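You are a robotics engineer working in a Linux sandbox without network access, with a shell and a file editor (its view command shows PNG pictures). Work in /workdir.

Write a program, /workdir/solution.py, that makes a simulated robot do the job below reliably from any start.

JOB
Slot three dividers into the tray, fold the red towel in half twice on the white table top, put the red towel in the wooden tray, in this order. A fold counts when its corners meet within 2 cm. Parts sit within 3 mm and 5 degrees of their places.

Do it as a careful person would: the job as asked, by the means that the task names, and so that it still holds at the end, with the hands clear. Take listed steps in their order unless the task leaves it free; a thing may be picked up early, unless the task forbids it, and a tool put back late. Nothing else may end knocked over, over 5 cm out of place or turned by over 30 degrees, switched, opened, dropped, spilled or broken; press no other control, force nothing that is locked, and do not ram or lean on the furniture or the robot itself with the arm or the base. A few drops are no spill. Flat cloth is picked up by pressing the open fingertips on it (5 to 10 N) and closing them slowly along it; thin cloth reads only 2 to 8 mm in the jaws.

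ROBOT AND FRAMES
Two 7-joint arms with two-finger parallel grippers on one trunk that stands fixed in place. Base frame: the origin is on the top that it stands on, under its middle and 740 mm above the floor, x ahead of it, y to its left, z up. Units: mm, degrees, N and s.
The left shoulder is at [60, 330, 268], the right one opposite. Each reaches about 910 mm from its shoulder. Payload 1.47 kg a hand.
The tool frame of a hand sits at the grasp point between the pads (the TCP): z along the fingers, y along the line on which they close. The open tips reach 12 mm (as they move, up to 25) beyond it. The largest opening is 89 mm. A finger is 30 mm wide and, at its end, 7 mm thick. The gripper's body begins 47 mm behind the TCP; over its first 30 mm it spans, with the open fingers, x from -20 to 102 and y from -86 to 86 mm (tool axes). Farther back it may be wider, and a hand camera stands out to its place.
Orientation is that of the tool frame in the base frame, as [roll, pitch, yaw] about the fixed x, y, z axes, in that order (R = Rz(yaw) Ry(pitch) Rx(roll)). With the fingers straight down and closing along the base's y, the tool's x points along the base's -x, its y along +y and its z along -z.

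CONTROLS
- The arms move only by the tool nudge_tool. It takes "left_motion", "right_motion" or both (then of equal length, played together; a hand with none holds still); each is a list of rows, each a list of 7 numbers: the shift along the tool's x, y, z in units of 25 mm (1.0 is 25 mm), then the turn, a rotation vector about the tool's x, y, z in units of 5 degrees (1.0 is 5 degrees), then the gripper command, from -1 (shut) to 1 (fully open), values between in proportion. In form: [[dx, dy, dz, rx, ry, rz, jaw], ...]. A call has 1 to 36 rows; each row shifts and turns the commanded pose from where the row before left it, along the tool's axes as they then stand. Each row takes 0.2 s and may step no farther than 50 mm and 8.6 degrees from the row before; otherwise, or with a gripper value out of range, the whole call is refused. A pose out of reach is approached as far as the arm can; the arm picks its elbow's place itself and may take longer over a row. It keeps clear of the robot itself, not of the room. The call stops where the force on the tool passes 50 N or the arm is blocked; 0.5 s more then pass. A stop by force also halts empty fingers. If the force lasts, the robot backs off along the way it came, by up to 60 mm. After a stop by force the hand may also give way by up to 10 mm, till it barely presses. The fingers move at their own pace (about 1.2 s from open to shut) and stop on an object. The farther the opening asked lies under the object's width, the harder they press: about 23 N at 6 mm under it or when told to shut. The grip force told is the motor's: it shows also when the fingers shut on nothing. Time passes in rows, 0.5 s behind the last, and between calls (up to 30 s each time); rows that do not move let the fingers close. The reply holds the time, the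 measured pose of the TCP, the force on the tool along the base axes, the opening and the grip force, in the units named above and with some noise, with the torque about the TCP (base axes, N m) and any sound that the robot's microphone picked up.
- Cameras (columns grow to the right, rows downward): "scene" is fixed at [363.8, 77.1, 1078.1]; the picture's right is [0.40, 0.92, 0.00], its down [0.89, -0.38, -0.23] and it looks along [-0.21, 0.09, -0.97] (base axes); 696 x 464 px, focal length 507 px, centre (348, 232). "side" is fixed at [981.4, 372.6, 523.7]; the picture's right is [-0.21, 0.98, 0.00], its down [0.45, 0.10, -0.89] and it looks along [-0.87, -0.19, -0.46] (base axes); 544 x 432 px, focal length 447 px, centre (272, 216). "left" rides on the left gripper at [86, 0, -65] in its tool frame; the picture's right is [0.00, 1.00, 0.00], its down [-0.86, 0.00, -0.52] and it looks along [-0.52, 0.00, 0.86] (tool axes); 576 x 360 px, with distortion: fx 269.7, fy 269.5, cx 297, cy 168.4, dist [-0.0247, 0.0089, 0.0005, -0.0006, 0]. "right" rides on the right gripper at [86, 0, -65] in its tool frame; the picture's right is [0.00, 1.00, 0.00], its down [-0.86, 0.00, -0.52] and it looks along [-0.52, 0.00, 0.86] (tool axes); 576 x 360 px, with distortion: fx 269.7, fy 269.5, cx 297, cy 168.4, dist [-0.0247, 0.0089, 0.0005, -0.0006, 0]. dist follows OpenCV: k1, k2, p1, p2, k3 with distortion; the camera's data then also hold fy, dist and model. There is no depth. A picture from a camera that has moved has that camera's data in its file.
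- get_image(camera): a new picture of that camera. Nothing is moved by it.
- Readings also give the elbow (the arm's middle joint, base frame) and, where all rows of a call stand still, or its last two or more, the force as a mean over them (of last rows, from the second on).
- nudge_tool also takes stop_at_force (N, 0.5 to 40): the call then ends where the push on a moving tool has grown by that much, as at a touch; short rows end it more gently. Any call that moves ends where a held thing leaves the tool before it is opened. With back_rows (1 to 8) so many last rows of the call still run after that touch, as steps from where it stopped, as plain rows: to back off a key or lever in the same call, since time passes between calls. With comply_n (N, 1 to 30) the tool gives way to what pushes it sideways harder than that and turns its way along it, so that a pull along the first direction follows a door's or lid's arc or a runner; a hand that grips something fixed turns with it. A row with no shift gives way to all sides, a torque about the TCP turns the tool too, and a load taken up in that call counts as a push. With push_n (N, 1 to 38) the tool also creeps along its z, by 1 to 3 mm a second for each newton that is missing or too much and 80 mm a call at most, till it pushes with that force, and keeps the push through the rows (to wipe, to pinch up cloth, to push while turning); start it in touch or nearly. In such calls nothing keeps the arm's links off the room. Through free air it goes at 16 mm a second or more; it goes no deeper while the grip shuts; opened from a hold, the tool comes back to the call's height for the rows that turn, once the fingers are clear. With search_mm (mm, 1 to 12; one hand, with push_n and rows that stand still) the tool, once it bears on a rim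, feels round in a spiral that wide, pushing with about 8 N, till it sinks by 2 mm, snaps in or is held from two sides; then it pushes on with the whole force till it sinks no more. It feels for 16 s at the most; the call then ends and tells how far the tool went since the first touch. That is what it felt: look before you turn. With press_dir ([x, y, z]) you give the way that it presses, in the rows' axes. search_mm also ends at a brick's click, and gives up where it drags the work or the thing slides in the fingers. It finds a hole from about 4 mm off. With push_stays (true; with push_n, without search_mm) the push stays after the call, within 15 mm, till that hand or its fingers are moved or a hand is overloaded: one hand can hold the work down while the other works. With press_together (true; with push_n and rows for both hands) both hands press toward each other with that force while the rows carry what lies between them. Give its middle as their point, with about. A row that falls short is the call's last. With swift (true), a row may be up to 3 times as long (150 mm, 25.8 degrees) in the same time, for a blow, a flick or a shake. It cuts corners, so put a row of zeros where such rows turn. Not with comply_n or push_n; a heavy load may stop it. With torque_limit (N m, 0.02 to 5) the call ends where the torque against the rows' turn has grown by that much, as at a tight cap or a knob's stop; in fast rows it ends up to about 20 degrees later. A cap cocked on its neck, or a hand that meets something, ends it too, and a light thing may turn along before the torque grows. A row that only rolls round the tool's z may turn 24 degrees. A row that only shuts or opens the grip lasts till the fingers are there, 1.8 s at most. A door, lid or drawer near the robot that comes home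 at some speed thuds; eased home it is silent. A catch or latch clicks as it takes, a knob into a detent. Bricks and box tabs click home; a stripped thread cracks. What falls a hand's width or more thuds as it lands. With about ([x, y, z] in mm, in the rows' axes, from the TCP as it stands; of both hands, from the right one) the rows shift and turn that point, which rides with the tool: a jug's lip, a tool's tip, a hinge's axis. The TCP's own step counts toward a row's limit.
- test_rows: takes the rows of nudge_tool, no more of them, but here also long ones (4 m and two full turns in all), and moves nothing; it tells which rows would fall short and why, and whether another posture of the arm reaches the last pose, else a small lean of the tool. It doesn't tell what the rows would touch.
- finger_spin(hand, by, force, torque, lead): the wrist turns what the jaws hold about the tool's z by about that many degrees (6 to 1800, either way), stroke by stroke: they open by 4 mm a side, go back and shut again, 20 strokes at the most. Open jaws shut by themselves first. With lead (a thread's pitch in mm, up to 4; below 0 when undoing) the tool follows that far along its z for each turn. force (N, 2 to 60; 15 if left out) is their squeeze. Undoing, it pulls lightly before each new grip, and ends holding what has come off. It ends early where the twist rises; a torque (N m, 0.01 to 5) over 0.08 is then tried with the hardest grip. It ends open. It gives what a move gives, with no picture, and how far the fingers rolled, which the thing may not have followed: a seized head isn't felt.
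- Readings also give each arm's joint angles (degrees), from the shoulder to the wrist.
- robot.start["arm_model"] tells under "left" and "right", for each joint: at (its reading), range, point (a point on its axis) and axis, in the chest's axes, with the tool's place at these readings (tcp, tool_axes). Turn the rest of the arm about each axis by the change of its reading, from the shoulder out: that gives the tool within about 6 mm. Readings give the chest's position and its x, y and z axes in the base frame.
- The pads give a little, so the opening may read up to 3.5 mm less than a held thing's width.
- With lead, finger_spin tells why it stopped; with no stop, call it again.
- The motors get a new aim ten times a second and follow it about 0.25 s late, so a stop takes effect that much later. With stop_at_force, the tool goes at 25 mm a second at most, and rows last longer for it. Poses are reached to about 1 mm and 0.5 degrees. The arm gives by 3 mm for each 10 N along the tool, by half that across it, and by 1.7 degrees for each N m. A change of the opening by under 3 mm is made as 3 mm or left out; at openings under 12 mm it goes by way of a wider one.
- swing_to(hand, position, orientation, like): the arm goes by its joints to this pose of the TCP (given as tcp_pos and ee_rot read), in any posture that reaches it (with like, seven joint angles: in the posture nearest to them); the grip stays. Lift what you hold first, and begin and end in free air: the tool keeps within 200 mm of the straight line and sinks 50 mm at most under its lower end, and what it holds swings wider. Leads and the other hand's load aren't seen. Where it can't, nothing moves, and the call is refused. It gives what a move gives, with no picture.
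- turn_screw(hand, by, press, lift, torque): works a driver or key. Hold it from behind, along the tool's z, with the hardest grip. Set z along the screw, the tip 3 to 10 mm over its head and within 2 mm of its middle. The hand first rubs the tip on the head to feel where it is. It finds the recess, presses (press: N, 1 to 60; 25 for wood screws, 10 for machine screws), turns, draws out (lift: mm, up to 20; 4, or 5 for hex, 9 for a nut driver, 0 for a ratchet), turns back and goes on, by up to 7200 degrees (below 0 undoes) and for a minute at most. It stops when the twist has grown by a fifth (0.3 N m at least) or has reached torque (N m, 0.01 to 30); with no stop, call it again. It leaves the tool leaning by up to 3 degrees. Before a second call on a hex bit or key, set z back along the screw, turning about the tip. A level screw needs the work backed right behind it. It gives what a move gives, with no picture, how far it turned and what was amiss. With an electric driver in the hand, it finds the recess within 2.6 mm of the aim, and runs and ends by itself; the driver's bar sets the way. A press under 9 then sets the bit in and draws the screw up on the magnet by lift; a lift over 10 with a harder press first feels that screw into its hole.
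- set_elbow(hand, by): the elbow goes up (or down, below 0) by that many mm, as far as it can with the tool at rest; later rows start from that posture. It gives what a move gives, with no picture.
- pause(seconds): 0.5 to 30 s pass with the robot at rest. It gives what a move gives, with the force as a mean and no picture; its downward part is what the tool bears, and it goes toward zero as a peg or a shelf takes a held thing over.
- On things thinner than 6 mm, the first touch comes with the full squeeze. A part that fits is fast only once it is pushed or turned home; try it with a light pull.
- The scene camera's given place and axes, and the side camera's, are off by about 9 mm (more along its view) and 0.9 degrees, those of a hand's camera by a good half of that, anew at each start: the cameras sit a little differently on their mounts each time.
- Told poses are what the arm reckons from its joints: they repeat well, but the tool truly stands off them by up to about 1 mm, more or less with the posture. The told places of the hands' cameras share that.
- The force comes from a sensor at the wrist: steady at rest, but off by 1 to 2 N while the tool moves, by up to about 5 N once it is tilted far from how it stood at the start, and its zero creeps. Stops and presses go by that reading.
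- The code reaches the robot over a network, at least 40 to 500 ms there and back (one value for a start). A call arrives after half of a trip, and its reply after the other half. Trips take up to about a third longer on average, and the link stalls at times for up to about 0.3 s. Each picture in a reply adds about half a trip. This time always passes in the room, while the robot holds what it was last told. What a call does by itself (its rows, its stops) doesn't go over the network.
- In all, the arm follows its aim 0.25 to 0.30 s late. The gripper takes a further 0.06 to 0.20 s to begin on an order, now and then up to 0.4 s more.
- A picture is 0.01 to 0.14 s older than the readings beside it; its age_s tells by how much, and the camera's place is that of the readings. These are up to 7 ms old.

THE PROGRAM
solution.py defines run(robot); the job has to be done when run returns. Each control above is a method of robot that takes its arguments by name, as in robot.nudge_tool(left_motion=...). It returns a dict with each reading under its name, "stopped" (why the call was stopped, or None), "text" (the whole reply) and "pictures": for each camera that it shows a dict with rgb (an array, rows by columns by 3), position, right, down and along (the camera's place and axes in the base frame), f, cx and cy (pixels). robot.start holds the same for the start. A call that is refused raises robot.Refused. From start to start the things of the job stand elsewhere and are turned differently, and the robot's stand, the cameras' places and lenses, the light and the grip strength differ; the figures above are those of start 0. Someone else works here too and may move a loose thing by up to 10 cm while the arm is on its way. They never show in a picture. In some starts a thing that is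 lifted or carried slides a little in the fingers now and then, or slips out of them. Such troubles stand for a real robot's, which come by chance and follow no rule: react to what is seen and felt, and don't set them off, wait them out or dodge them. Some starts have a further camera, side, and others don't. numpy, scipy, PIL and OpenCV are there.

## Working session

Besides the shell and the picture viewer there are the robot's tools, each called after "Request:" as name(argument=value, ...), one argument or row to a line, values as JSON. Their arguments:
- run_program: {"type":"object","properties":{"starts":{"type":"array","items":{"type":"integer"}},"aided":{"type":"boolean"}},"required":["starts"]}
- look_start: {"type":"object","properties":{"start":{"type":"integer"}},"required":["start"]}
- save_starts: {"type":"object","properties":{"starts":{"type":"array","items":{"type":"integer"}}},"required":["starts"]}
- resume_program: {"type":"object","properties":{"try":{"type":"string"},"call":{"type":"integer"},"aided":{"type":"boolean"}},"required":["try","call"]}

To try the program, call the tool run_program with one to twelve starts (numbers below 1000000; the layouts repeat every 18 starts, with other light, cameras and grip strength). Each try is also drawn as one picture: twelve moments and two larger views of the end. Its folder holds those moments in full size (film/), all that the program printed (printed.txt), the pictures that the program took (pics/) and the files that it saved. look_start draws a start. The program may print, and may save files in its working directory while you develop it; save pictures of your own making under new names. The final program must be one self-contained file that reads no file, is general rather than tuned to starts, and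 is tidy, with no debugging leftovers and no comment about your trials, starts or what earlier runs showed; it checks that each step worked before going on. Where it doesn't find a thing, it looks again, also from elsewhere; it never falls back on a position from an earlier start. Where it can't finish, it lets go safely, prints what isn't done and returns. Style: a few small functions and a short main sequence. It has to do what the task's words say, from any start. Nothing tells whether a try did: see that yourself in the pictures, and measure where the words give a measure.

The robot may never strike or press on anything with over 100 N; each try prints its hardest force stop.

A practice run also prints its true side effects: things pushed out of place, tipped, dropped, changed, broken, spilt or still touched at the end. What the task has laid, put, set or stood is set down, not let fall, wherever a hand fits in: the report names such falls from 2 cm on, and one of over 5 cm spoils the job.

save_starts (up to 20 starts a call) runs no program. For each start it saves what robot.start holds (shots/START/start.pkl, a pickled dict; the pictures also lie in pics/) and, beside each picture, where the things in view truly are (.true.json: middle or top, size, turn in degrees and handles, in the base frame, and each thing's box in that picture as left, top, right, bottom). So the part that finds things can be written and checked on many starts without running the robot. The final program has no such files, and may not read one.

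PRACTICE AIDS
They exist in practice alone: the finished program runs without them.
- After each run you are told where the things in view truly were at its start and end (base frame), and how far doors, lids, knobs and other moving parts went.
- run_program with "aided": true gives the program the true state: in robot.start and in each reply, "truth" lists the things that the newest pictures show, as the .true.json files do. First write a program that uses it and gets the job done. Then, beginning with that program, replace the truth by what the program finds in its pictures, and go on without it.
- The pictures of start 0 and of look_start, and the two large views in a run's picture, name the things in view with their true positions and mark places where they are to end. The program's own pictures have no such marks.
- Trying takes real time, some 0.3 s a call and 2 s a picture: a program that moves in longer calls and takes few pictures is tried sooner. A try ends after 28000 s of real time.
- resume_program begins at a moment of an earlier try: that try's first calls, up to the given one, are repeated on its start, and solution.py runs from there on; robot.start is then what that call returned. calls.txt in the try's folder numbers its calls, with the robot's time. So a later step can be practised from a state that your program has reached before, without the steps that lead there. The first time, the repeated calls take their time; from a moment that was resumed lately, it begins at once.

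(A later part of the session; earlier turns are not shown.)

View /workdir/view/a.png

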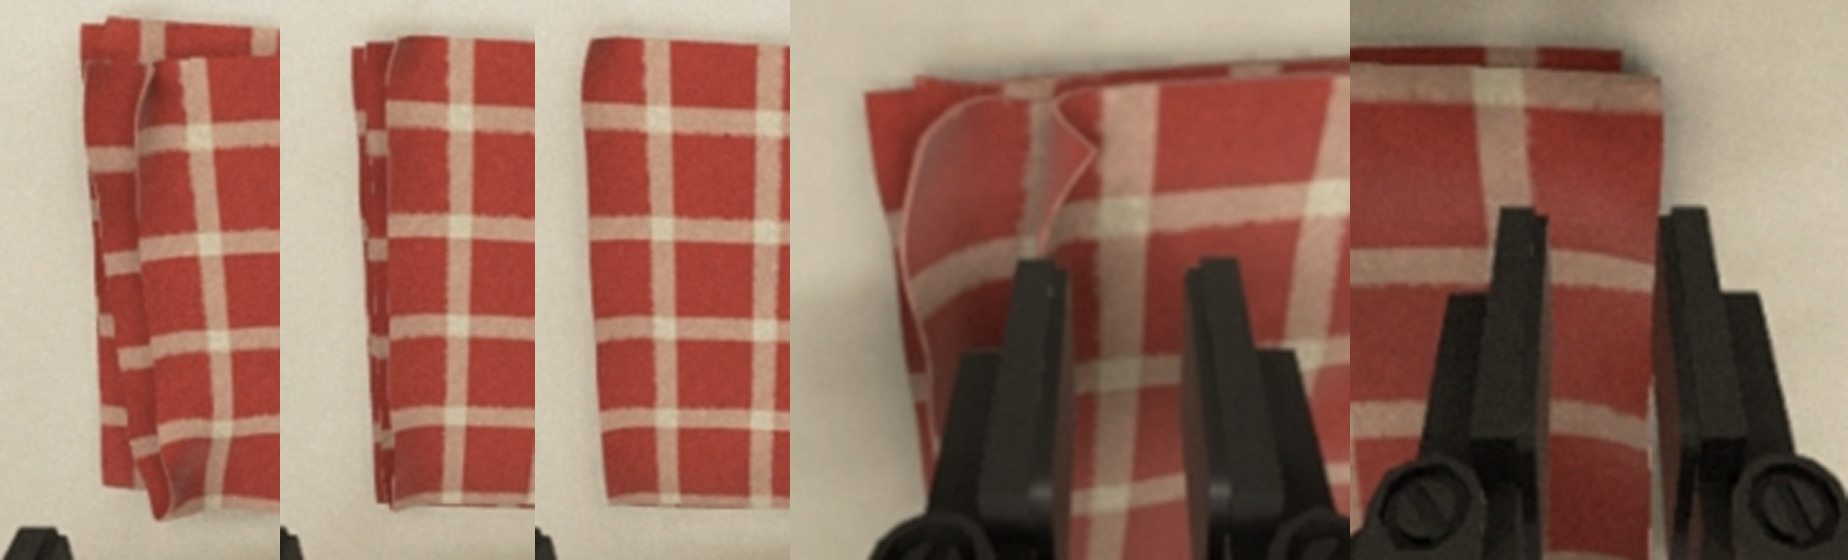

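```bash
cd /workdir && ls dev && wc -l dev/*.py && cat dev/mk.sh && cat dev/lib1.py
```

```text
base.py
cam.py
dbg.py
div.py
dv.py
e1.py
e10.py
e11.py
e12.py
e13.py
e14.py
e15.py
e2.py
e3.py
e4.py
e5.py
e6.py
e7.py
e8.py
e9.py
geo.py
l7.py
last.sh
lg.py
lib0.py
lib1.py
lib1_old.py
mk.sh
mont.py
mounts.pkl
oc.py
ov.py
ov2.py
sv.py
t1.py
t10.py
t11.py
t12.py
t13.py
t14.py
t15.py
t16.py
t2.py
t3.py
t4.py
t5.py
t6.py
t7.py
t8.py
t9.py
tc.py
tow.py
tow0.py
tow1.py
tow2.py
tv.py
tv_old.py
var.json
vis0.py
vis1.py
x1.py
x10.py
x11.py
x12.py
x13.py
x14.py
x15.py
x16.py
x2.py
x3.py
x4.py
x5.py
x6.py
x7.py
x8.py
x9.py
xl.py
xr.py
zz.py
    28 dev/base.py
   151 dev/cam.py
    61 dev/dbg.py
   222 dev/div.py
    97 dev/dv.py
    15 dev/e1.py
    69 dev/e10.py
    24 dev/e11.py
    20 dev/e12.py
    16 dev/e13.py
    13 dev/e14.py
    16 dev/e15.py
    14 dev/e2.py
    23 dev/e3.py
    20 dev/e4.py
    14 dev/e5.py
    30 dev/e6.py
    21 dev/e7.py
    56 dev/e8.py
    14 dev/e9.py
    23 dev/geo.py
     8 dev/l7.py
     9 dev/lg.py
    63 dev/lib0.py
   222 dev/lib1.py
   155 dev/lib1_old.py
    16 dev/mont.py
    12 dev/oc.py
    14 dev/ov.py
    17 dev/ov2.py
    12 dev/sv.py
    16 dev/t1.py
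     8 dev/t10.py
    15 dev/t11.py
    15 dev/t12.py
     4 dev/t13.py
    20 dev/t14.py
     7 dev/t15.py
     6 dev/t16.py
    69 dev/t2.py
    43 dev/t3.py
    23 dev/t4.py
    14 dev/t5.py
    31 dev/t6.py
    16 dev/t7.py
     9 dev/t8.py
    13 dev/t9.py
    21 dev/tc.py
   335 dev/tow.py
   110 dev/tow0.py
   270 dev/tow1.py
   246 dev/tow2.py
   136 dev/tv.py
    88 dev/tv_old.py
    72 dev/vis0.py
    86 dev/vis1.py
    25 dev/x1.py
    37 dev/x10.py
    16 dev/x11.py
    20 dev/x12.py
    16 dev/x13.py
    19 dev/x14.py
     6 dev/x15.py
     9 dev/x16.py
    19 dev/x2.py
    23 dev/x3.py
    46 dev/x4.py
    14 dev/x5.py
    27 dev/x6.py
     7 dev/x7.py
    19 dev/x8.py
    25 dev/x9.py
    23 dev/xl.py
    68 dev/xr.py
     8 dev/zz.py
  3575 total
#!/bin/bash
cd /workdir; cat dev/lib1.py dev/cam.py dev/tv.py dev/dv.py dev/dbg.py $(for f in "$@"; do echo dev/$f.py; done) > solution.py; python3 -m py_compile solution.py && python3 -m pyflakes solution.py 2>/dev/null | grep undefined
from collections import namedtuple
from functools import cached_property
from itertools import chain, product

import numpy as np
import cv2
from scipy.ndimage import gaussian_filter1d, map_coordinates, minimum_filter1d
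from scipy.optimize import least_squares
from scipy.spatial.transform import Rotation

HANDS = ('left', 'right')
SHOULDER = {'left': np.array([60., 330.]), 'right': np.array([60., -330.])}
OTHER = {'left': 'right', 'right': 'left'}
SIDE = {'left': 1, 'right': -1}
OPEN = 89.


class Setback(Exception):
    """A step that didn't work out."""


def need(condition, otherwise):
    if not condition:
        raise Setback(otherwise)


def wrap(angle, period=360.):
    return (angle + period / 2) % period - period / 2


def heading_near(line, heading):
    """Of a line's two ways, the one nearer to a heading."""
    return heading + wrap(line - heading, 180)


def bearing(v):
    return np.degrees(np.arctan2(v[1], v[0]))


def unit(angle):
    return np.array([np.cos(np.radians(angle)), np.sin(np.radians(angle))])


def quadrant(angle):
    """A way and the way to its left, as columns."""
    return unit(angle + np.array([0, 90]))


def attitude(heading, pitch=0., roll=0.):
    """Tool axes: fingers down, camera side toward `heading`, fingers swung that way by `pitch` and to its left by `roll`."""
    return Rotation.from_euler('ZXY', [heading, 180 + roll, pitch], degrees=True).as_matrix()


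def angles_of(axes):
    heading, roll, pitch = Rotation.from_matrix(axes @ attitude(0)).as_euler('ZXY', degrees=True)
    return np.array([heading, -pitch, roll])


def full(pose):
    return np.r_[pose, 0., 0.][:6]


def lean(hand, point):
    """Outward tilt of the tool for points that an upright tool doesn't reach."""
    v = point[:2] - SHOULDER[hand]
    beyond = max(0., np.hypot(np.hypot(*v) - 76, point[2] - 22) - 625)
    within = max(0., np.interp(point[2], [40, 160], [215, 290]) - np.hypot(*v)) * min(1., 1.3 * unit(bearing(v))[0] ** 2)
    return Rotation.from_rotvec(np.r_[unit(bearing(v) - 90), 0] * (.28 * beyond - .2 * within), degrees=True).as_matrix()


def tool_axes(hand, pose):
    return lean(hand, pose) @ attitude(*pose[3:])


def pose_of(hand, point, axes):
    return np.r_[point, angles_of(lean(hand, point).T @ axes)]


class Rig:
    def __init__(self, robot):
        self.robot, self.state = robot, robot.start
        self.jaw = {hand: OPEN for hand in HANDS}
        self.mount = {}

    def call(self, name, **args):
        reply = getattr(self.robot, name)(**args)
        if 't' in reply:
            self.state = reply
        return reply

    def read(self, hand, what):
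        return np.array(self.state[f'{hand}_{what}'], float)

    def holds(self, hand):
        return self.jaw[hand] == 0 and self.read(hand, 'gripper_width') > .45

    def holders(self):
        return [hand for hand in HANDS if self.holds(hand)]

    def axes(self, hand):
        return Rotation.from_euler('xyz', self.read(hand, 'ee_rot'), degrees=True).as_matrix()

    def pose(self, hand):
        """[x, y, z, heading, pitch, roll]"""
        return pose_of(hand, self.read(hand, 'tcp_pos'), self.axes(hand))

    def polar(self, hand, pose):
        v = pose[:2] - SHOULDER[hand]
        return np.array([np.hypot(*v), bearing(v), pose[2], wrap(pose[3] - bearing(v)), *pose[4:]])

    def path(self, hand, goal, arc, n):
        a, b = self.polar(hand, self.pose(hand)), self.polar(hand, goal)
        s = np.linspace(0, 1, n + 1)[:, None]
        q = a + (b - a) * s
        xy = SHOULDER[hand] + q[:, :1] * unit(q[:, 1]).T if arc else self.pose(hand)[:2] * (1 - s) + goal[:2] * s
        return np.c_[xy, q[:, 2], q[:, 1] + q[:, 3], q[:, 4:]]

    def follow(self, paths, **options):
        """Run the hands through lists of poses, in step."""
        frames = {hand: [(self.read(hand, 'tcp_pos'), self.axes(hand))] + [(pose[:3], tool_axes(hand, pose)) for pose in path]
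                  for hand, path in paths.items()}
        legs = [[(q - p, R, Rotation.from_matrix(R.T @ Q).as_rotvec(degrees=True)) for (p, R), (q, Q) in zip(f, f[1:])]
                for f in frames.values()]
        rows = []
        for leg in zip(*legs):
            n = int(max(max(np.linalg.norm(shift) / 49, np.linalg.norm(spin) / 8.4) for shift, _, spin in leg)) + 1
            rows += [[np.r_[shift @ R @ turn(spin * i / n) / 25 / n, spin / 5 / n, 2 * self.jaw[hand] / OPEN - 1].tolist()
                      for hand, (shift, R, spin) in zip(paths, leg)] for i in range(n)]
        for i in range(0, len(rows), 36):
            motions = {f'{hand}_motion': list(motion) for hand, motion in zip(paths, zip(*rows[i:i + 36]))}
            stopped = self.call('nudge_tool', **motions, **options)['stopped']
            if stopped:
                return stopped

    def move(self, goals, step=45., arc=False, **options):
        """Move hands to their goals together, straight or round their shoulders; tells whether they got there."""
        goals = {hand: full(goal) for hand, goal in goals.items()}
        for _ in range(3):
            legs = np.concatenate([np.diff(self.path(hand, goal, arc, 20), axis=0) for hand, goal in goals.items()])
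            n = int(20 * max(np.linalg.norm(legs[:, :3], axis=1).max() / step, np.abs(legs[:, 3:]).sum(1).max() / 7.5)) + 1
            holding = self.holders()
            stopped = self.follow({hand: self.path(hand, goal, arc, n)[1:] for hand, goal in goals.items()}, **options)
            if not stopped or 'left the tool' not in stopped or self.holders() != holding:
                break
        return not stopped and all(np.linalg.norm(self.pose(hand)[:3] - goal[:3]) < 15 for hand, goal in goals.items())

    def shift(self, hand, z, step=30., **options):
        pose = self.pose(hand)
        pose[2] = z
        return self.move({hand: pose}, step, **options)

    def posture(self, hand, pose):
        """Joint angles for a pose, with the elbow in the upright plane through the shoulder."""
        model = self.robot.start['arm_model'][hand]
        points, axes = np.array(model['point']), np.array(model['axis'])
        target = pose[:3] - self.robot.start['chest position']

        def miss(free):
            turns = Rotation.from_rotvec(axes * (np.insert(free, 2, 0) - model['at'])[:, None], degrees=True).as_matrix()
            p, R = np.array(model['tcp']), np.array(model['tool_axes']).T
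            for point, turn in zip(points[::-1], turns[::-1]):
                p, R = point + turn @ (p - point), turn @ R
            return np.r_[p - target, 100 * (R - tool_axes(hand, pose)).ravel()]

        sign = -axes[0, 2]
        _, azimuth, _, twist = self.polar(hand, pose)[:4]
        return np.insert(least_squares(miss, [-sign * azimuth, -10, 130, 0, 60, sign * twist]).x, 2, 0)

    def swing(self, hand, goal, spin=0.):
        """Go to a pose by the joints, or straight in from the free middle; `spin` turns the shoulder under an upright upper arm."""
        def reached(pose):
            angles = Rotation.from_matrix(tool_axes(hand, pose)).as_euler('xyz', degrees=True)
            like = self.posture(hand, pose) + spin * np.array([1, 0, -1, 0, 0, 0, 0])
            try:
                return self.call('swing_to', hand=hand, position=pose[:3].tolist(), orientation=angles.tolist(), like=like.tolist())
            except self.robot.Refused as e:
                log('REFUSED', hand, pose, e) #D
                return None

        goal = full(goal)
        sweep = abs(self.polar(hand, goal)[1] - self.polar(hand, self.pose(hand))[1])
        if not all(map(reached, self.path(hand, goal, True, int(sweep // 70) + 1)[1:])):
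            if goal[1] * SIDE[hand] < 0:
                reached(np.r_[270, .35 * goal[1], max(goal[2], 170), goal[3:]])
            self.move({hand: goal}, arc=goal[1] * SIDE[hand] > 0, stop_at_force=10)

    def grip(self, openings, rows=1, drift=(0., 0.), **options):
        """Set the jaws, while the hands shift by `drift` on the level."""
        motions = {}
        for hand, opening in openings.items():
            shift = np.r_[drift, 0] @ self.axes(hand) / 25 / rows
            steps = np.linspace(self.jaw[hand], opening, rows + 1)[1:]
            motions[f'{hand}_motion'] = [np.r_[shift, 0, 0, 0, 2 * s / OPEN - 1].tolist() for s in steps]
            self.jaw[hand] = opening
        return self.call('nudge_tool', **motions, **options)['stopped']

    def calibrate(self):
        """Park the hands and find out how their cameras sit."""
        for hand in sorted(HANDS, key=lambda hand: -SIDE[hand] * self.pose(hand)[1]):
            self.park(hand)
            self.mount[hand] = find_mount([shot['pictures'][hand] for shot in (self.robot.start, self.call('get_image', camera=hand))])[0]

    def picture(self, hand):
        data = self.call('get_image', camera=hand)['pictures'][hand]
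        tool, mount = np.array([data['right'], data['down'], data['along']]).T @ LENS_AXES, self.mount[hand]
        return Picture(data, self.read(hand, 'tcp_pos') + tool @ (LENS_AT + mount[:3]), LENS_AXES @ (tool @ turn(mount[3:])).T)

    def look(self, hand, spot, height, heading=0., pitch=12.):
        """Picture from `height` above `spot`, between the open fingers."""
        if self.jaw[hand] != OPEN:
            self.grip({hand: OPEN})
        self.swing(hand, [*(np.r_[spot[:2], height] - attitude(heading, pitch) @ LENS_AT), heading, pitch])
        return self.picture(hand)

    def park(self, hand):
        self.swing(hand, [*(SHOULDER[hand] + 300 * unit(30 * SIDE[hand])), 400, 0, 10])

    def stand_clear(self, hand):
        """Park with the upper arm upright, which leaves the most room beside the arm's foot."""
        pose = [*(SHOULDER[hand] + 460 * unit(20 * SIDE[hand])), 440, 20 * SIDE[hand]]
        if np.linalg.norm(self.pose(hand)[:3] - pose[:3]) > 10:
            self.swing(hand, pose, 85 * SIDE[hand])
```

```bash
cd /workdir && cat dev/tow.py
```

```text
# ---------------------------------------------------------------- handling the towel
# `side` is 1 where the tray stands on the left and -1 where it stands on the right.
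MIDDLE = 150.       # of the free part of the table, toward the tray


def abreast(x, middle, span, z, splay=85.):
    return {hand: [x, middle + SIDE[hand] * span / 2, z, SIDE[hand] * splay] for hand in HANDS}


def carry(rig, waypoints, step=14.):
    """Move the hands that hold the towel through waypoints."""
    for goals in waypoints:
        need(rig.move(goals, step) and all(map(rig.holds, goals)), 'the towel slipped or was out of reach')


def pinch(rig, spots, span, force, toward=(0., 0.)):
    """Press open fingertips on the cloth and close them along it; `spots` gives x, y and heading for each hand."""
    def at(z):
        return {hand: [x, y, z, heading] for hand, (x, y, heading) in spots.items()}

    for hand in spots:
        rig.jaw[hand] = span
        rig.swing(hand, at(120)[hand])
    need(rig.move(at(48), 25), 'the hand did not reach the towel')
    rig.move(at(8), 4, stop_at_force=4)
    rig.grip(dict.fromkeys(spots, span), 4, push_n=force)
    if rig.grip(dict.fromkeys(spots, 0), 13, np.multiply(toward, span / 2 - 2), push_n=force):
        rig.grip(dict.fromkeys(spots, 0), 3, push_n=force)
    rig.move(at(48), 8)
    show(rig, 'pinched') #D
    return all(map(rig.holds, spots))


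def stretch(rig, middle, span, most, height):
    """Lift the towel with both hands and part them until it is taut; gives their distance."""
    def pull():
        return (rig.read('right', 'wrist_force')[1] - rig.read('left', 'wrist_force')[1]) / 2

    carry(rig, [abreast(350, middle, span, height)], 25)
    slack = pull()
    while span < most and pull() < slack + .8:
        span += 6
        carry(rig, [abreast(350, middle, span, height)])
    show(rig, f'taut {span}') #D
    return span - 6


def find_towel(rig, side):
    """A point well inside the towel, wherever it lies."""
    near, far = HANDS[::side]
    for hand, spot in ((near, [400, 150 * side]), (near, [330, 520 * side]), (far, [400, -250 * side])):
        rig.park(OTHER[hand])
        try:
            outline = np.float32(towel_outline(rig.look(hand, spot, 450), 12))
        except Setback:
            continue
        spots = [p for p in grid(np.arange(0, 560, 10), np.arange(-700, 700, 10)).reshape(-1, 2) if np.linalg.norm(p - SHOULDER[near]) > 210]
        return max(spots, key=lambda p: cv2.pointPolygonTest(outline, p, True))
    raise Setback('the towel is not in view')


def take_up(rig, side):
    """Get the towel into one hand, from any state."""
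    near, far = HANDS[::side]
    if len(rig.holders()) == 2:
        back = max(0, min(rig.pose(hand)[0] for hand in HANDS) - 320)
        rig.move({hand: rig.pose(hand) - np.eye(6)[0] * back for hand in HANDS}, 20)
        rig.grip({far: OPEN})
    for hand in (far, near):
        rig.shift(hand, max(180, rig.pose(hand)[2]))
    if rig.holders():
        return
    xy = find_towel(rig, side)
    heading = bearing(xy - SHOULDER[near])
    rig.park(far)
    rig.swing(near, [*xy, 130, heading])
    for z in (52, 42):
        rig.grip({near: 50})
        rig.move({near: [*xy, z, heading]}, 15)
        rig.grip({near: 0})
        show(rig, 'heap') #D
        if rig.holds(near):
            return
    need(pinch(rig, {near: [*xy, heading]}, 70, 8), 'the towel was not caught')


def hang(rig, hand, axis, twisted=0.):
    carry(rig, [{hand: [*axis, 690, bearing(axis - SHOULDER[hand]) + twisted, 20]}], 30)


def take_lowest(rig, hand, axis):
    """Take the lowest tip of the hanging towel between the pads; gives its height, or None."""
    def view(heading, height):
        rig.swing(hand, [*(axis + 170 * unit(heading)), height, heading, -60])
        return rig.picture(hand)

    headings = SIDE[hand] * np.array([97, 76, 55])
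    pic = view(headings[1], 360)
    rays = hanging_tips(pic)
    if not len(rays):
        return None
    height = pic.position[2] + rays[0, 2] / np.linalg.norm(rays[0, :2]) * np.linalg.norm(axis - pic.position[:2])
    for twisted in (65, -65, None):
        found = lowest_tip([view(heading, np.clip(height + 75, 260, 500)) for heading in headings], axis)
        log('lowest', found) #D
        if found:
            tip, widths = found[0], np.where(found[0][0] + 340 * unit(headings)[0] < 570, found[1], 99)
            if min(widths) < (33 if twisted == 65 else 48):
                break
        if twisted:
            hang(rig, OTHER[hand], axis, twisted * SIDE[hand])
            rig.call('pause', seconds=3.)
    if not found:
        return None
    heading = headings[np.argmin(widths)]
    rig.move({hand: [*(tip[:2] + 90 * unit(heading)), tip[2] + 10, heading, -90]})
    rig.move({hand: [*(tip[:2] + 5 * unit(heading)), tip[2] + 10, heading, -90]}, 25)
    rig.grip({hand: 0})
    rig.shift(hand, tip[2] + 40, 20)
    show(rig, 'air') #D
    return tip[2] if rig.holds(hand) else None


def take_diagonal(rig, side):
    """Pass the towel from hand to hand by its lowest tip until two opposite corners are held."""
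    axis = np.array([310, 70 * side])
    for _ in range(7):
        need(rig.holders(), 'the towel slipped')
        holder = rig.holders()[0]
        helper = OTHER[holder]
        rig.grip({helper: OPEN})
        rig.park(helper)
        rig.shift(holder, max(250, rig.pose(holder)[2]))
        hang(rig, holder, axis)
        height = take_lowest(rig, helper, axis)
        if height is None:
            continue
        length = 690 - height
        log('length', length) #D
        if length > 495:
            return
        rig.move(abreast(340, axis[1], length - 20, 450), 30)
        rig.move({holder: [340, axis[1] + SIDE[holder] * .35 * length, 450 - .3 * length, 85 * SIDE[holder]],
                  helper: [340, axis[1] - SIDE[holder] * .35 * length, 450 + .3 * length, 85 * SIDE[helper]]}, 30)
        if rig.holds(helper):
            rig.grip({holder: OPEN})
    raise Setback('two opposite corners were not caught')


def free_corner(rig, hand):
    """The tip that lies farthest out on the table beside a hand that holds the towel's diagonal, or None."""
    x, y = rig.pose(hand)[:2]
    near = [tip for tip, _ in tips(towel_outline(rig.picture(hand))) if tip[0] > x + 40 and 110 < abs(tip[1] - y) < 265]
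    return max(near, key=lambda tip: tip[0], default=None)


def take_edge(rig, side):
    """From the diagonal, lay a third corner out and take it, so that a short edge is held; gives each hand's corner."""
    middle = 140 * side
    span = stretch(rig, middle, 490, 545, 400)
    carry(rig, [abreast(x, middle, span, z) for x, z in ((545, 295), (300, 165), (260, 125))], 16)
    spots = {hand: spot for hand in HANDS if (spot := free_corner(rig, hand)) is not None}
    log('spots', spots) #D
    need(spots, 'no third corner lay free')
    keeper = max(spots, key=lambda hand: spots[hand][0])
    taker, spot = OTHER[keeper], spots[keeper]
    rig.move({taker: [215 + 45 * side * SIDE[taker], middle + SIDE[taker] * 175, 70, 85 * SIDE[taker]]}, 20)
    rig.grip({taker: 45})
    rig.shift(taker, 170)
    for opening, force, flaw in ((40, 7, 1.3), (46, 9, 1.7), (52, 10, 1.7)):
        corner = corner_near(rig.look(taker, spot + [10, 0], 240, 0, 15), spot, taker)
        log('corner', corner) #D
        need(corner.flaw < flaw, 'no third corner lay free')
        spot, heading = corner.point, corner.inward + 180 + 45 * SIDE[taker]
        inset = np.array([20, 10 + opening / 2]) + .7 * max(0, corner.gap - 5)
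        if pinch(rig, {taker: [*(spot + quadrant(heading) @ (inset * [-1, SIDE[taker]])), heading]}, opening, force):
            return {taker: corner.name, keeper: corner.name ^ 1}
    raise Setback('the third corner was not caught')


def let_go(rig, middle):
    rig.grip(dict.fromkeys(HANDS, 60))
    rig.move(abreast(280, middle, 420, 260, 45))


def lay_out(rig, middle):
    """Lay the towel, held by a short edge, flat on the table by drawing it backward."""
    carry(rig, [abreast(350, middle, 200, 200, 70)], 20)
    span = stretch(rig, middle, 240, 318, 480)
    need(span < 312, 'a long edge was taken for a short one')
    carry(rig, [abreast(555, middle, span, 455)])
    rig.call('pause', seconds=2.)
    carry(rig, [abreast(x, middle, span, z, 80) for x, z in ((335, 325), (270, 210), (190, 80))])
    let_go(rig, middle)


def front_end(rig, hand, middle):
    """How far ahead the laid towel reaches; a part that hangs over the table's edge is seen at 45 degrees, as if flat."""
    def front(pic):
        outline = towel_outline(pic)
        return outline[np.abs(outline[:, 1] - middle) < 60, 0].max(initial=0)

    pic = rig.look(hand, [530, middle], 300, 0, 10)
    x = front(pic)
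    beyond = pick(pic.colour[0], pic.project(lifted(grid([x + 20], middle + np.arange(-60, 60, 10)), 0)))
    log('front', x, np.median(beyond)) #D
    return front(rig.look(hand, [x + 155, middle], 115, 0, -25)) if np.median(beyond) < -.4 and x < 470 else x


def first_fold(rig, side, names):
    """Pinch the middles of both long edges, lift the towel so that its halves hang together, and lay it down."""
    near, far = HANDS[::side]
    middle, spots = MIDDLE * side, {}
    rig.park(far)
    centre = front_end(rig, near, middle) - LONG / 2
    rig.swing(near, abreast(280, middle, 420, 260, 45)[near])
    for hand in (near, far):
        guess, outward = np.array([centre, middle + SIDE[hand] * SHORT / 2]), 90 * SIDE[hand]
        found = stripe_at_edge(rig.look(hand, guess + 30 * unit(outward), 240, outward, 15), guess, outward)
        need(found, 'the towel did not lie flat')
        point, outward = found
        spots[hand], centre = [*(point - 22 * unit(outward) + [4 if names[hand] > 1 else -4, 0]), outward], point[0]
    need(pinch(rig, spots, 46, 8), 'the long edges were not caught')
    span = stretch(rig, middle, 265, 300, 270)
    carry(rig, [abreast(515, middle, span, 250)])
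    rig.call('pause', seconds=2.)
    truth(rig, 'double') #D
    carry(rig, [abreast(x, middle, span, z) for x, z in ((295, 130), (220, 40))])
    let_go(rig, middle)


def second_fold(rig, side):
    """Fold the doubled towel across in the same way; its open corner ends up ahead and toward the tray."""
    near, far = HANDS[::side]
    rig.park(far)
    centre, heading, size, filled = rectangle(towel_outline(rig.look(near, [400, MIDDLE * side], 340, 0, 8), 3))
    log('rect', centre, heading, size, filled) #D
    need(np.all(np.abs(size - [LONG / 2, SHORT + 5]) < [11, 18]) and filled > .95, 'the first fold was not true')
    span = size[0] - 20
    inner = centre - (size[0] / 2 - 12) * unit(heading)
    need(pinch(rig, {near: [*inner, heading + 180], far: [*(inner + span * unit(heading)), heading]}, OPEN, 8), 'the fold was not caught')

    def at(y, z, roll=0):
        return {near: [208, y * side, z, 180, 0, -roll * side], far: [208 + span, y * side, z, 0, 0, roll * side]}

    carry(rig, [at(MIDDLE, 210), at(195, 205)], 12)
    rig.call('pause', seconds=2.)
    truth(rig, 'fourfold') #D
    carry(rig, [at(195, 175), at(95, 118, 10), at(30, 42, 25)], 10)
    rig.grip(dict.fromkeys(HANDS, 40), 4)
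    rig.move(at(15, 110, 25), 12)
    rig.move(at(30, 220), 25)
    rig.park(far)


def touch(rig, hand, xy, heading):
    """Set the shut fingertips down lightly; gives the height of the TCP."""
    rig.swing(hand, [*xy, 100, heading])
    rig.grip({hand: 0})
    rig.move({hand: [*xy, 48, heading]}, 25)
    rig.move({hand: [*xy, 18, heading]}, 2.5, stop_at_force=2)
    show(rig, 'touch %.1f' % rig.pose(hand)[2]) #D
    return rig.pose(hand)[2]


def push_flush(rig, hand, corner, ways, short):
    """Push the layers flush at a corner, first across the towel and then along it."""
    z = None
    for way, other, depth in ((ways[:, 1], ways[:, 0], max(short[1], 0) + 16), (ways[:, 0], ways[:, 1], max(short[0], 0) + 10)):
        azimuth = bearing(corner - SHOULDER[hand])
        heading, start = azimuth + wrap(bearing(other) - azimuth, 180), corner + 15 * way - 13 * other
        z = z or touch(rig, hand, start, heading) + .4
        for out, up, step in ((0, 25, 25), (0, 0, 6), (-8 - depth, 0, 4), (0, 1, 6), (0, 25, 25)):
            rig.move({hand: [*(start + out * way), z + up, heading]}, step)
        corner = corner - (depth - 5) * way
        truth(rig, 'pushed') #D


def rub_out(rig, hand, corner, ways, short):
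    """Draw a top layer that falls short toward the corner, with hardly any pressure."""
    start, heading = corner - ways @ (short + 32), bearing(ways[:, 0])
    z = touch(rig, hand, start, heading) + 1.2
    rig.move({hand: [*start, z, heading]})
    rig.move({hand: [*(start + ways @ np.clip(2 * short - 5, 0, [12, 26])), z, heading]}, 4)
    rig.shift(hand, 70)


def square_up(rig, hand, corner, ways, name, floor):
    """Work the four corners together; those that lie hidden are met by the pushing finger, the others are seen."""
    flush = False
    for rounds in range(9):
        corner, short = corner_stack(rig.look(hand, corner + [10, 0], 240, 0, 15), ways, name, floor + 4)
        log('stack', corner, short) #D
        gap = np.linalg.norm(np.maximum(short, 0))
        if flush and gap < 10 + rounds * .8:
            return
        need(gap < 36, 'the corners of the fold lay apart')
        flush = gap < 9 or rounds % 3 == 2
        (push_flush if flush else rub_out)(rig, hand, corner, ways, short)
    raise Setback('the corners of the fold lay apart')


def fold_towel(rig, side):
    """Fold the towel twice on the table; gives the names of the corners that lie on top and at the bottom."""
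    near, far = HANDS[::side]
    take_up(rig, side)
    take_diagonal(rig, side)
    names = take_edge(rig, side)
    lay_out(rig, MIDDLE * side)
    first_fold(rig, side, names)
    second_fold(rig, side)
    square_up(rig, near, np.array([410, 150 * side]), np.diag([1., side]), 3 - names[near], 0)
    return 3 - names[near], 3 - names[far]


def stow_towel(rig, side, place, name):
    """Take the folded towel by its crease, sweep it over the tray's rim so that it trails flat, and lay it at `place`."""
    hand = HANDS[::side][0]
    centre, heading, size, _ = rectangle(towel_outline(rig.look(hand, [390, 90 * side], 300), 5))
    log('packet', centre, heading, size) #D
    spot = centre - (size[1] / 2 - 28) * unit(heading + 90 * side)
    need(pinch(rig, {hand: [*spot, heading]}, 72, 5), 'the folded towel was not caught')

    def at(across, z, roll):
        return {hand: [place[0], place[1] + across * side, z, 0, 0, -roll * side]}

    carry(rig, [{hand: [spot[0], spot[1] + 70 * side, 150, 0]}, {hand: [320, 250 * side, 230, 0]}, {hand: [290, 480 * side, 230, 0]}], 12)
    truth(rig, 'hanging') #D
    carry(rig, [at(-95, 215, 30), at(-110, 170, 30), at(-20, 115, 30), at(45, 85, 30), at(72, 52, 25)], 9)
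    truth(rig, 'laid') #D
    rig.grip({hand: 36}, 4)
    rig.move(at(85, 120, 25), 10)
    square_up(rig, hand, place + [107, -50 * side], np.diag([1., -side]), name, 6)
```

```bash
cd /workdir && cat dev/xr.py && cat dev/x8.py && cat dev/x15.py && cat dev/dbg.py
```

```text
def outer_corner(outline, ways):
    way = outline @ ways
    tip = way[way.sum(1).argmax()]
    return ways @ np.percentile(way[np.linalg.norm(way - tip, axis=1) < 35], 85, axis=0)

def second_fold(rig, side):
    near, far = HANDS[::side]
    out = {near: -1, far: 1}
    outline = towel_outline(rig.look(near, [380, 80 * side], 300), 3)
    ends = {hand: outer_corner(outline, np.diag([out[hand], -side])) for hand in out}
    log('ends', ends)
    need(pinch(rig, {hand: [*(ends[hand] + [-16 * out[hand], 22 * side]), 90 - 90 * out[hand]] for hand in out}, 46, 7, (0, side)), 'missed')
    truth(rig, 'pinched')
    span = ends[far][0] - ends[near][0] - 32
    aim = {near: np.array([208., 195 * side]), far: np.array([208. + span, 195 * side])}

    def at(short, z, roll=0):
        return {hand: [*(aim[hand] - [0, short * side]), z, 90 - 90 * out[hand], 0, -roll * side * out[hand] * (1 if hand == far else .5)] for hand in out}

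    carry(rig, [at(190, 100), at(205, 170), at(160, 143)])
    for short, z in ((160, 143), (90, 85)):
        carry(rig, [at(short, z)], 10)
        seen = {hand: outer_corner(towel_outline(rig.picture(hand)), np.diag([out[hand], side])) for hand in out}
        log('seen', seen)
        aim = {far: seen[far] - [16, 0], near: np.array([seen[far][0] - 16 - span, seen[near][1]])}
    carry(rig, [at(65, 60, 15), at(40, 38, 25)], 8)
    truth(rig, 'laid'); rig.picture(far, 'laid'); show(rig)
    rig.grip(dict.fromkeys(HANDS, 30), 3)
    rig.move(at(35, 80, 10), 10)
    rig.grip(dict.fromkeys(HANDS, 16))
    rig.picture(far, 'off')
    rig.move(at(80, 70), 20); rig.move(at(76, 44), 12); rig.move(at(30, 39), 7); rig.move(at(0, 38), 7)
    rig.picture(far, 'swept'); rig.picture(near, 'swept')
    rig.move(at(0, 24), 3, stop_at_force=4); show(rig, 'press')
    rig.move(at(0, 70), 12)
    rig.picture(near, 'ironed')
    rig.picture(far, 'ironed')
    rig.move(at(90, 220))
    rig.park(far)

def stow(rig, side, place):
    hand = HANDS[::side][0]
    centre, heading, size, _ = rectangle(towel_outline(rig.look(hand, [370, 110 * side], 300), 5))
    log('packet', centre, heading, size)
    spot = centre - (size[1] / 2 - 28) * unit(heading + 90 * side)
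    need(pinch(rig, {hand: [*spot, heading + 180]}, 72, 6, unit(heading + 90 * side)), 'the folded towel was not caught')
    rig.picture(hand, 'spine')
    def at(xy, z, h): return {hand: [*xy, z, h]}
    mid = np.array([290., 150 * side])
    for a in (0, 30, 60, 90, 120, 150, 180):
        h = 180 * side + a * side
        carry(rig, [at(mid + [0, a / 3 * side] + (55 + a / 4) * unit(h + 90 * side), 55, h)], 14)
    truth(rig, 'turned'); rig.picture(hand, 'turned')
    carry(rig, [at([place[0], 390 * side], 100, 0), at([place[0], 470 * side], 100, 0)], 12)
    truth(rig, 'rim'); rig.picture(hand, 'rim')
    carry(rig, [at([place[0], 510 * side], 80, 0), at([place[0], 545 * side], 60, 0)], 10)
    truth(rig, 'in'); rig.picture(hand, 'in')
    carry(rig, [at([place[0], 575 * side], 42, 0)], 10)
    truth(rig, 'in'); rig.picture(hand, 'in')
    rig.grip({hand: 36}, 3)
    rig.move(at([place[0], 575 * side], 110, 0), 12)
    rig.look(hand, place + [40, 0], 280)

@guarded
def run(robot):
    rig = resumed(robot); rig.truth = robot.start.get('truth', [])
    second_fold(rig, 1)
    stow(rig, 1, np.array([275., 550]))
@guarded
def run(robot):
    rig = Rig(robot); rig.truth = robot.start['truth']
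    side = (1 if START % 18 in (0, 3, 8, 9, 10, 13, 17) else -1)
    place = np.array([267, 550.]) if side > 0 else np.array([117, -600. if START % 18 == 16 else -550.])
    for hand in sorted(HANDS, key=lambda h: -SIDE[h] * rig.pose(h)[1]):
        rig.park(hand); rig.picture(hand, 'park')
    for attempt in range(3):
        log('ATTEMPT', attempt, rig.state['t'])
        try:
            top, bottom = fold_towel(rig, side); log('FOLDED', top, bottom); truth(rig, 'folded')
        except Setback as e:
            log('SETBACK', e); truth(rig, 'setback'); continue
        try:
            stow_towel(rig, side, place, bottom); log('STOWED')
        except Setback as e:
            log('SETBACK', e)
        break
    truth(rig, 'end')
@guarded
def run(robot):
    rig = Rig(robot); rig.truth = robot.start.get('truth', [])
    rig.calibrate()
    tray = find_tray(rig); log('TRAY', tray)
    tray = slot_dividers(rig, tray); log('DONE', tray, rig.state['t'])


import pickle, json, time, sys
np.set_printoptions(precision=1, suppress=True, linewidth=200)
_LOG = open('log.txt', 'w'); _N = [0]; _C = [0]
np.set_printoptions(legacy='1.25')
def log(*a): print(*a, file=_LOG, flush=True)
def things(rig, name): return [t for t in getattr(rig, 'truth', []) if t['name'] == name]
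def tw(rig, tag=''):
    t = things(rig, 'red towel')
    log('  T', tag, 't', rig.state['t'], 'call', _C[0], t and (np.array(t[0]['own_corners']).astype(int).tolist(), t[0]['lies_open'], t[0]['top_z'], 'spread', int(np.linalg.norm(np.array(t[0]['own_corners'])[:, None] - t[0]['own_corners'], axis=2).max())))
_picture = Rig.picture
def _saved(rig, hand, tag=None):
    pic = _picture(rig, hand); _N[0] += 1
    f = sys._getframe(1)
    while f.f_code.co_name in ('look', 'view', 'survey', '<dictcomp>', '<listcomp>'): f = f.f_back
    tag = tag or f.f_code.co_name.replace('_', '')
    pickle.dump({**rig.state, 'pictures': {hand: pic.data}, 'truth': getattr(rig, 'truth', []), 'place': (pic.position, pic.axes)}, open(f'snap_{_N[0]:03d}_{hand}_{tag}.pkl', 'wb'))
    log('  P', _N[0], tag, 'call', _C[0]) if any(k in tag for k in ('tray', 'divider', 'lookouts')) else tw(rig, f'#{_N[0]} {tag}')
    return pic
Rig.picture = _saved
def show(rig, tag=''):
    log('  S', tag, 't', rig.state['t'], 'call', _C[0], *[f"| {h[0]} {rig.pose(h).round().astype(int)} F{rig.state[h+'_wrist_force']} w{rig.state[h+'_gripper_width']}" for h in HANDS], (rig.state['stopped'] or '')[:60])
def resumed(robot):
    g = Rig(robot); start = int(__import__('os').getcwd().split('start')[-1])
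    S0 = pickle.load(open(f'/workdir/shots/{start}/start.pkl', 'rb'))
    robot.start['arm_model'] = S0['arm_model']
    g.mount = {h: find_mount([S0['pictures'][h]])[0] for h in HANDS}
    g.jaw = {h: (0 if g.read(h, 'grasp_force') > 5 else float(g.read(h, 'gripper_width'))) for h in HANDS}
    return g
_call = Rig.call
def _logged(self, name, **args):
    _C[0] += 1
    r = _call(self, name, **args)
    if 'truth' in r: self.truth = r['truth']
    for h in HANDS:
        if h + '_elbow' in r and r[h + '_elbow'][0] < -160: log('ELBOW', name, h, r[h + '_elbow'], [int(v) for v in r[h + '_joint angles']])
    if r.get('stopped') and 'as was asked' not in r['stopped']: log('STOP', r.get('t'), r['stopped'][:150])
    for line in r.get('text', '').split('\n'):
        if ('short' in line or 'out of reach' in line) and name != 'get_image': log('SHORT', r.get('t'), line[:200])
    return r
Rig.call = _logged
def truth(g, tag):
    r = g.call('get_image', camera='scene'); _N[0] += 1
    pickle.dump({**g.state, **r}, open(f'snap_{_N[0]:03d}_scene_{tag}.pkl', 'wb'))
    tw(g, f'#{_N[0]} {tag}'); t = things(g, 'red towel')
    return np.array(t[0]['own_corners']) if t else None
def guarded(f):
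    def run(robot):
        try: f(robot)
        except Exception:
            import traceback; log(traceback.format_exc()[-1500:]); print('crashed')
    return run
START = int(__import__('os').getcwd().split('start')[-1]) if 'start' in __import__('os').getcwd() else -1
def variant():
    n = json.load(open('/workdir/dev/var.json')); json.dump(n + 1, open('/workdir/dev/var.json', 'w')); log('VARIANT', n)
    return n
def dv(rig, hand=None):
    for t in things(rig, 'tray divider') + [t for t in things(rig, 'wooden tray') if 'centre' in t]:
        if hand and t['name'] == 'tray divider' and t['centre'][2] < 60: continue
        log('   true', t['name'][:4], t['centre'], t['yaw'], t['tilt'], hand and t['name'] == 'tray divider' and rig.axes(hand).T @ (t['centre'] - rig.read(hand, 'tcp_pos')) or '' if False else (rig.axes(hand).T @ (t['centre'] - rig.read(hand, 'tcp_pos')) if hand else ''))
```

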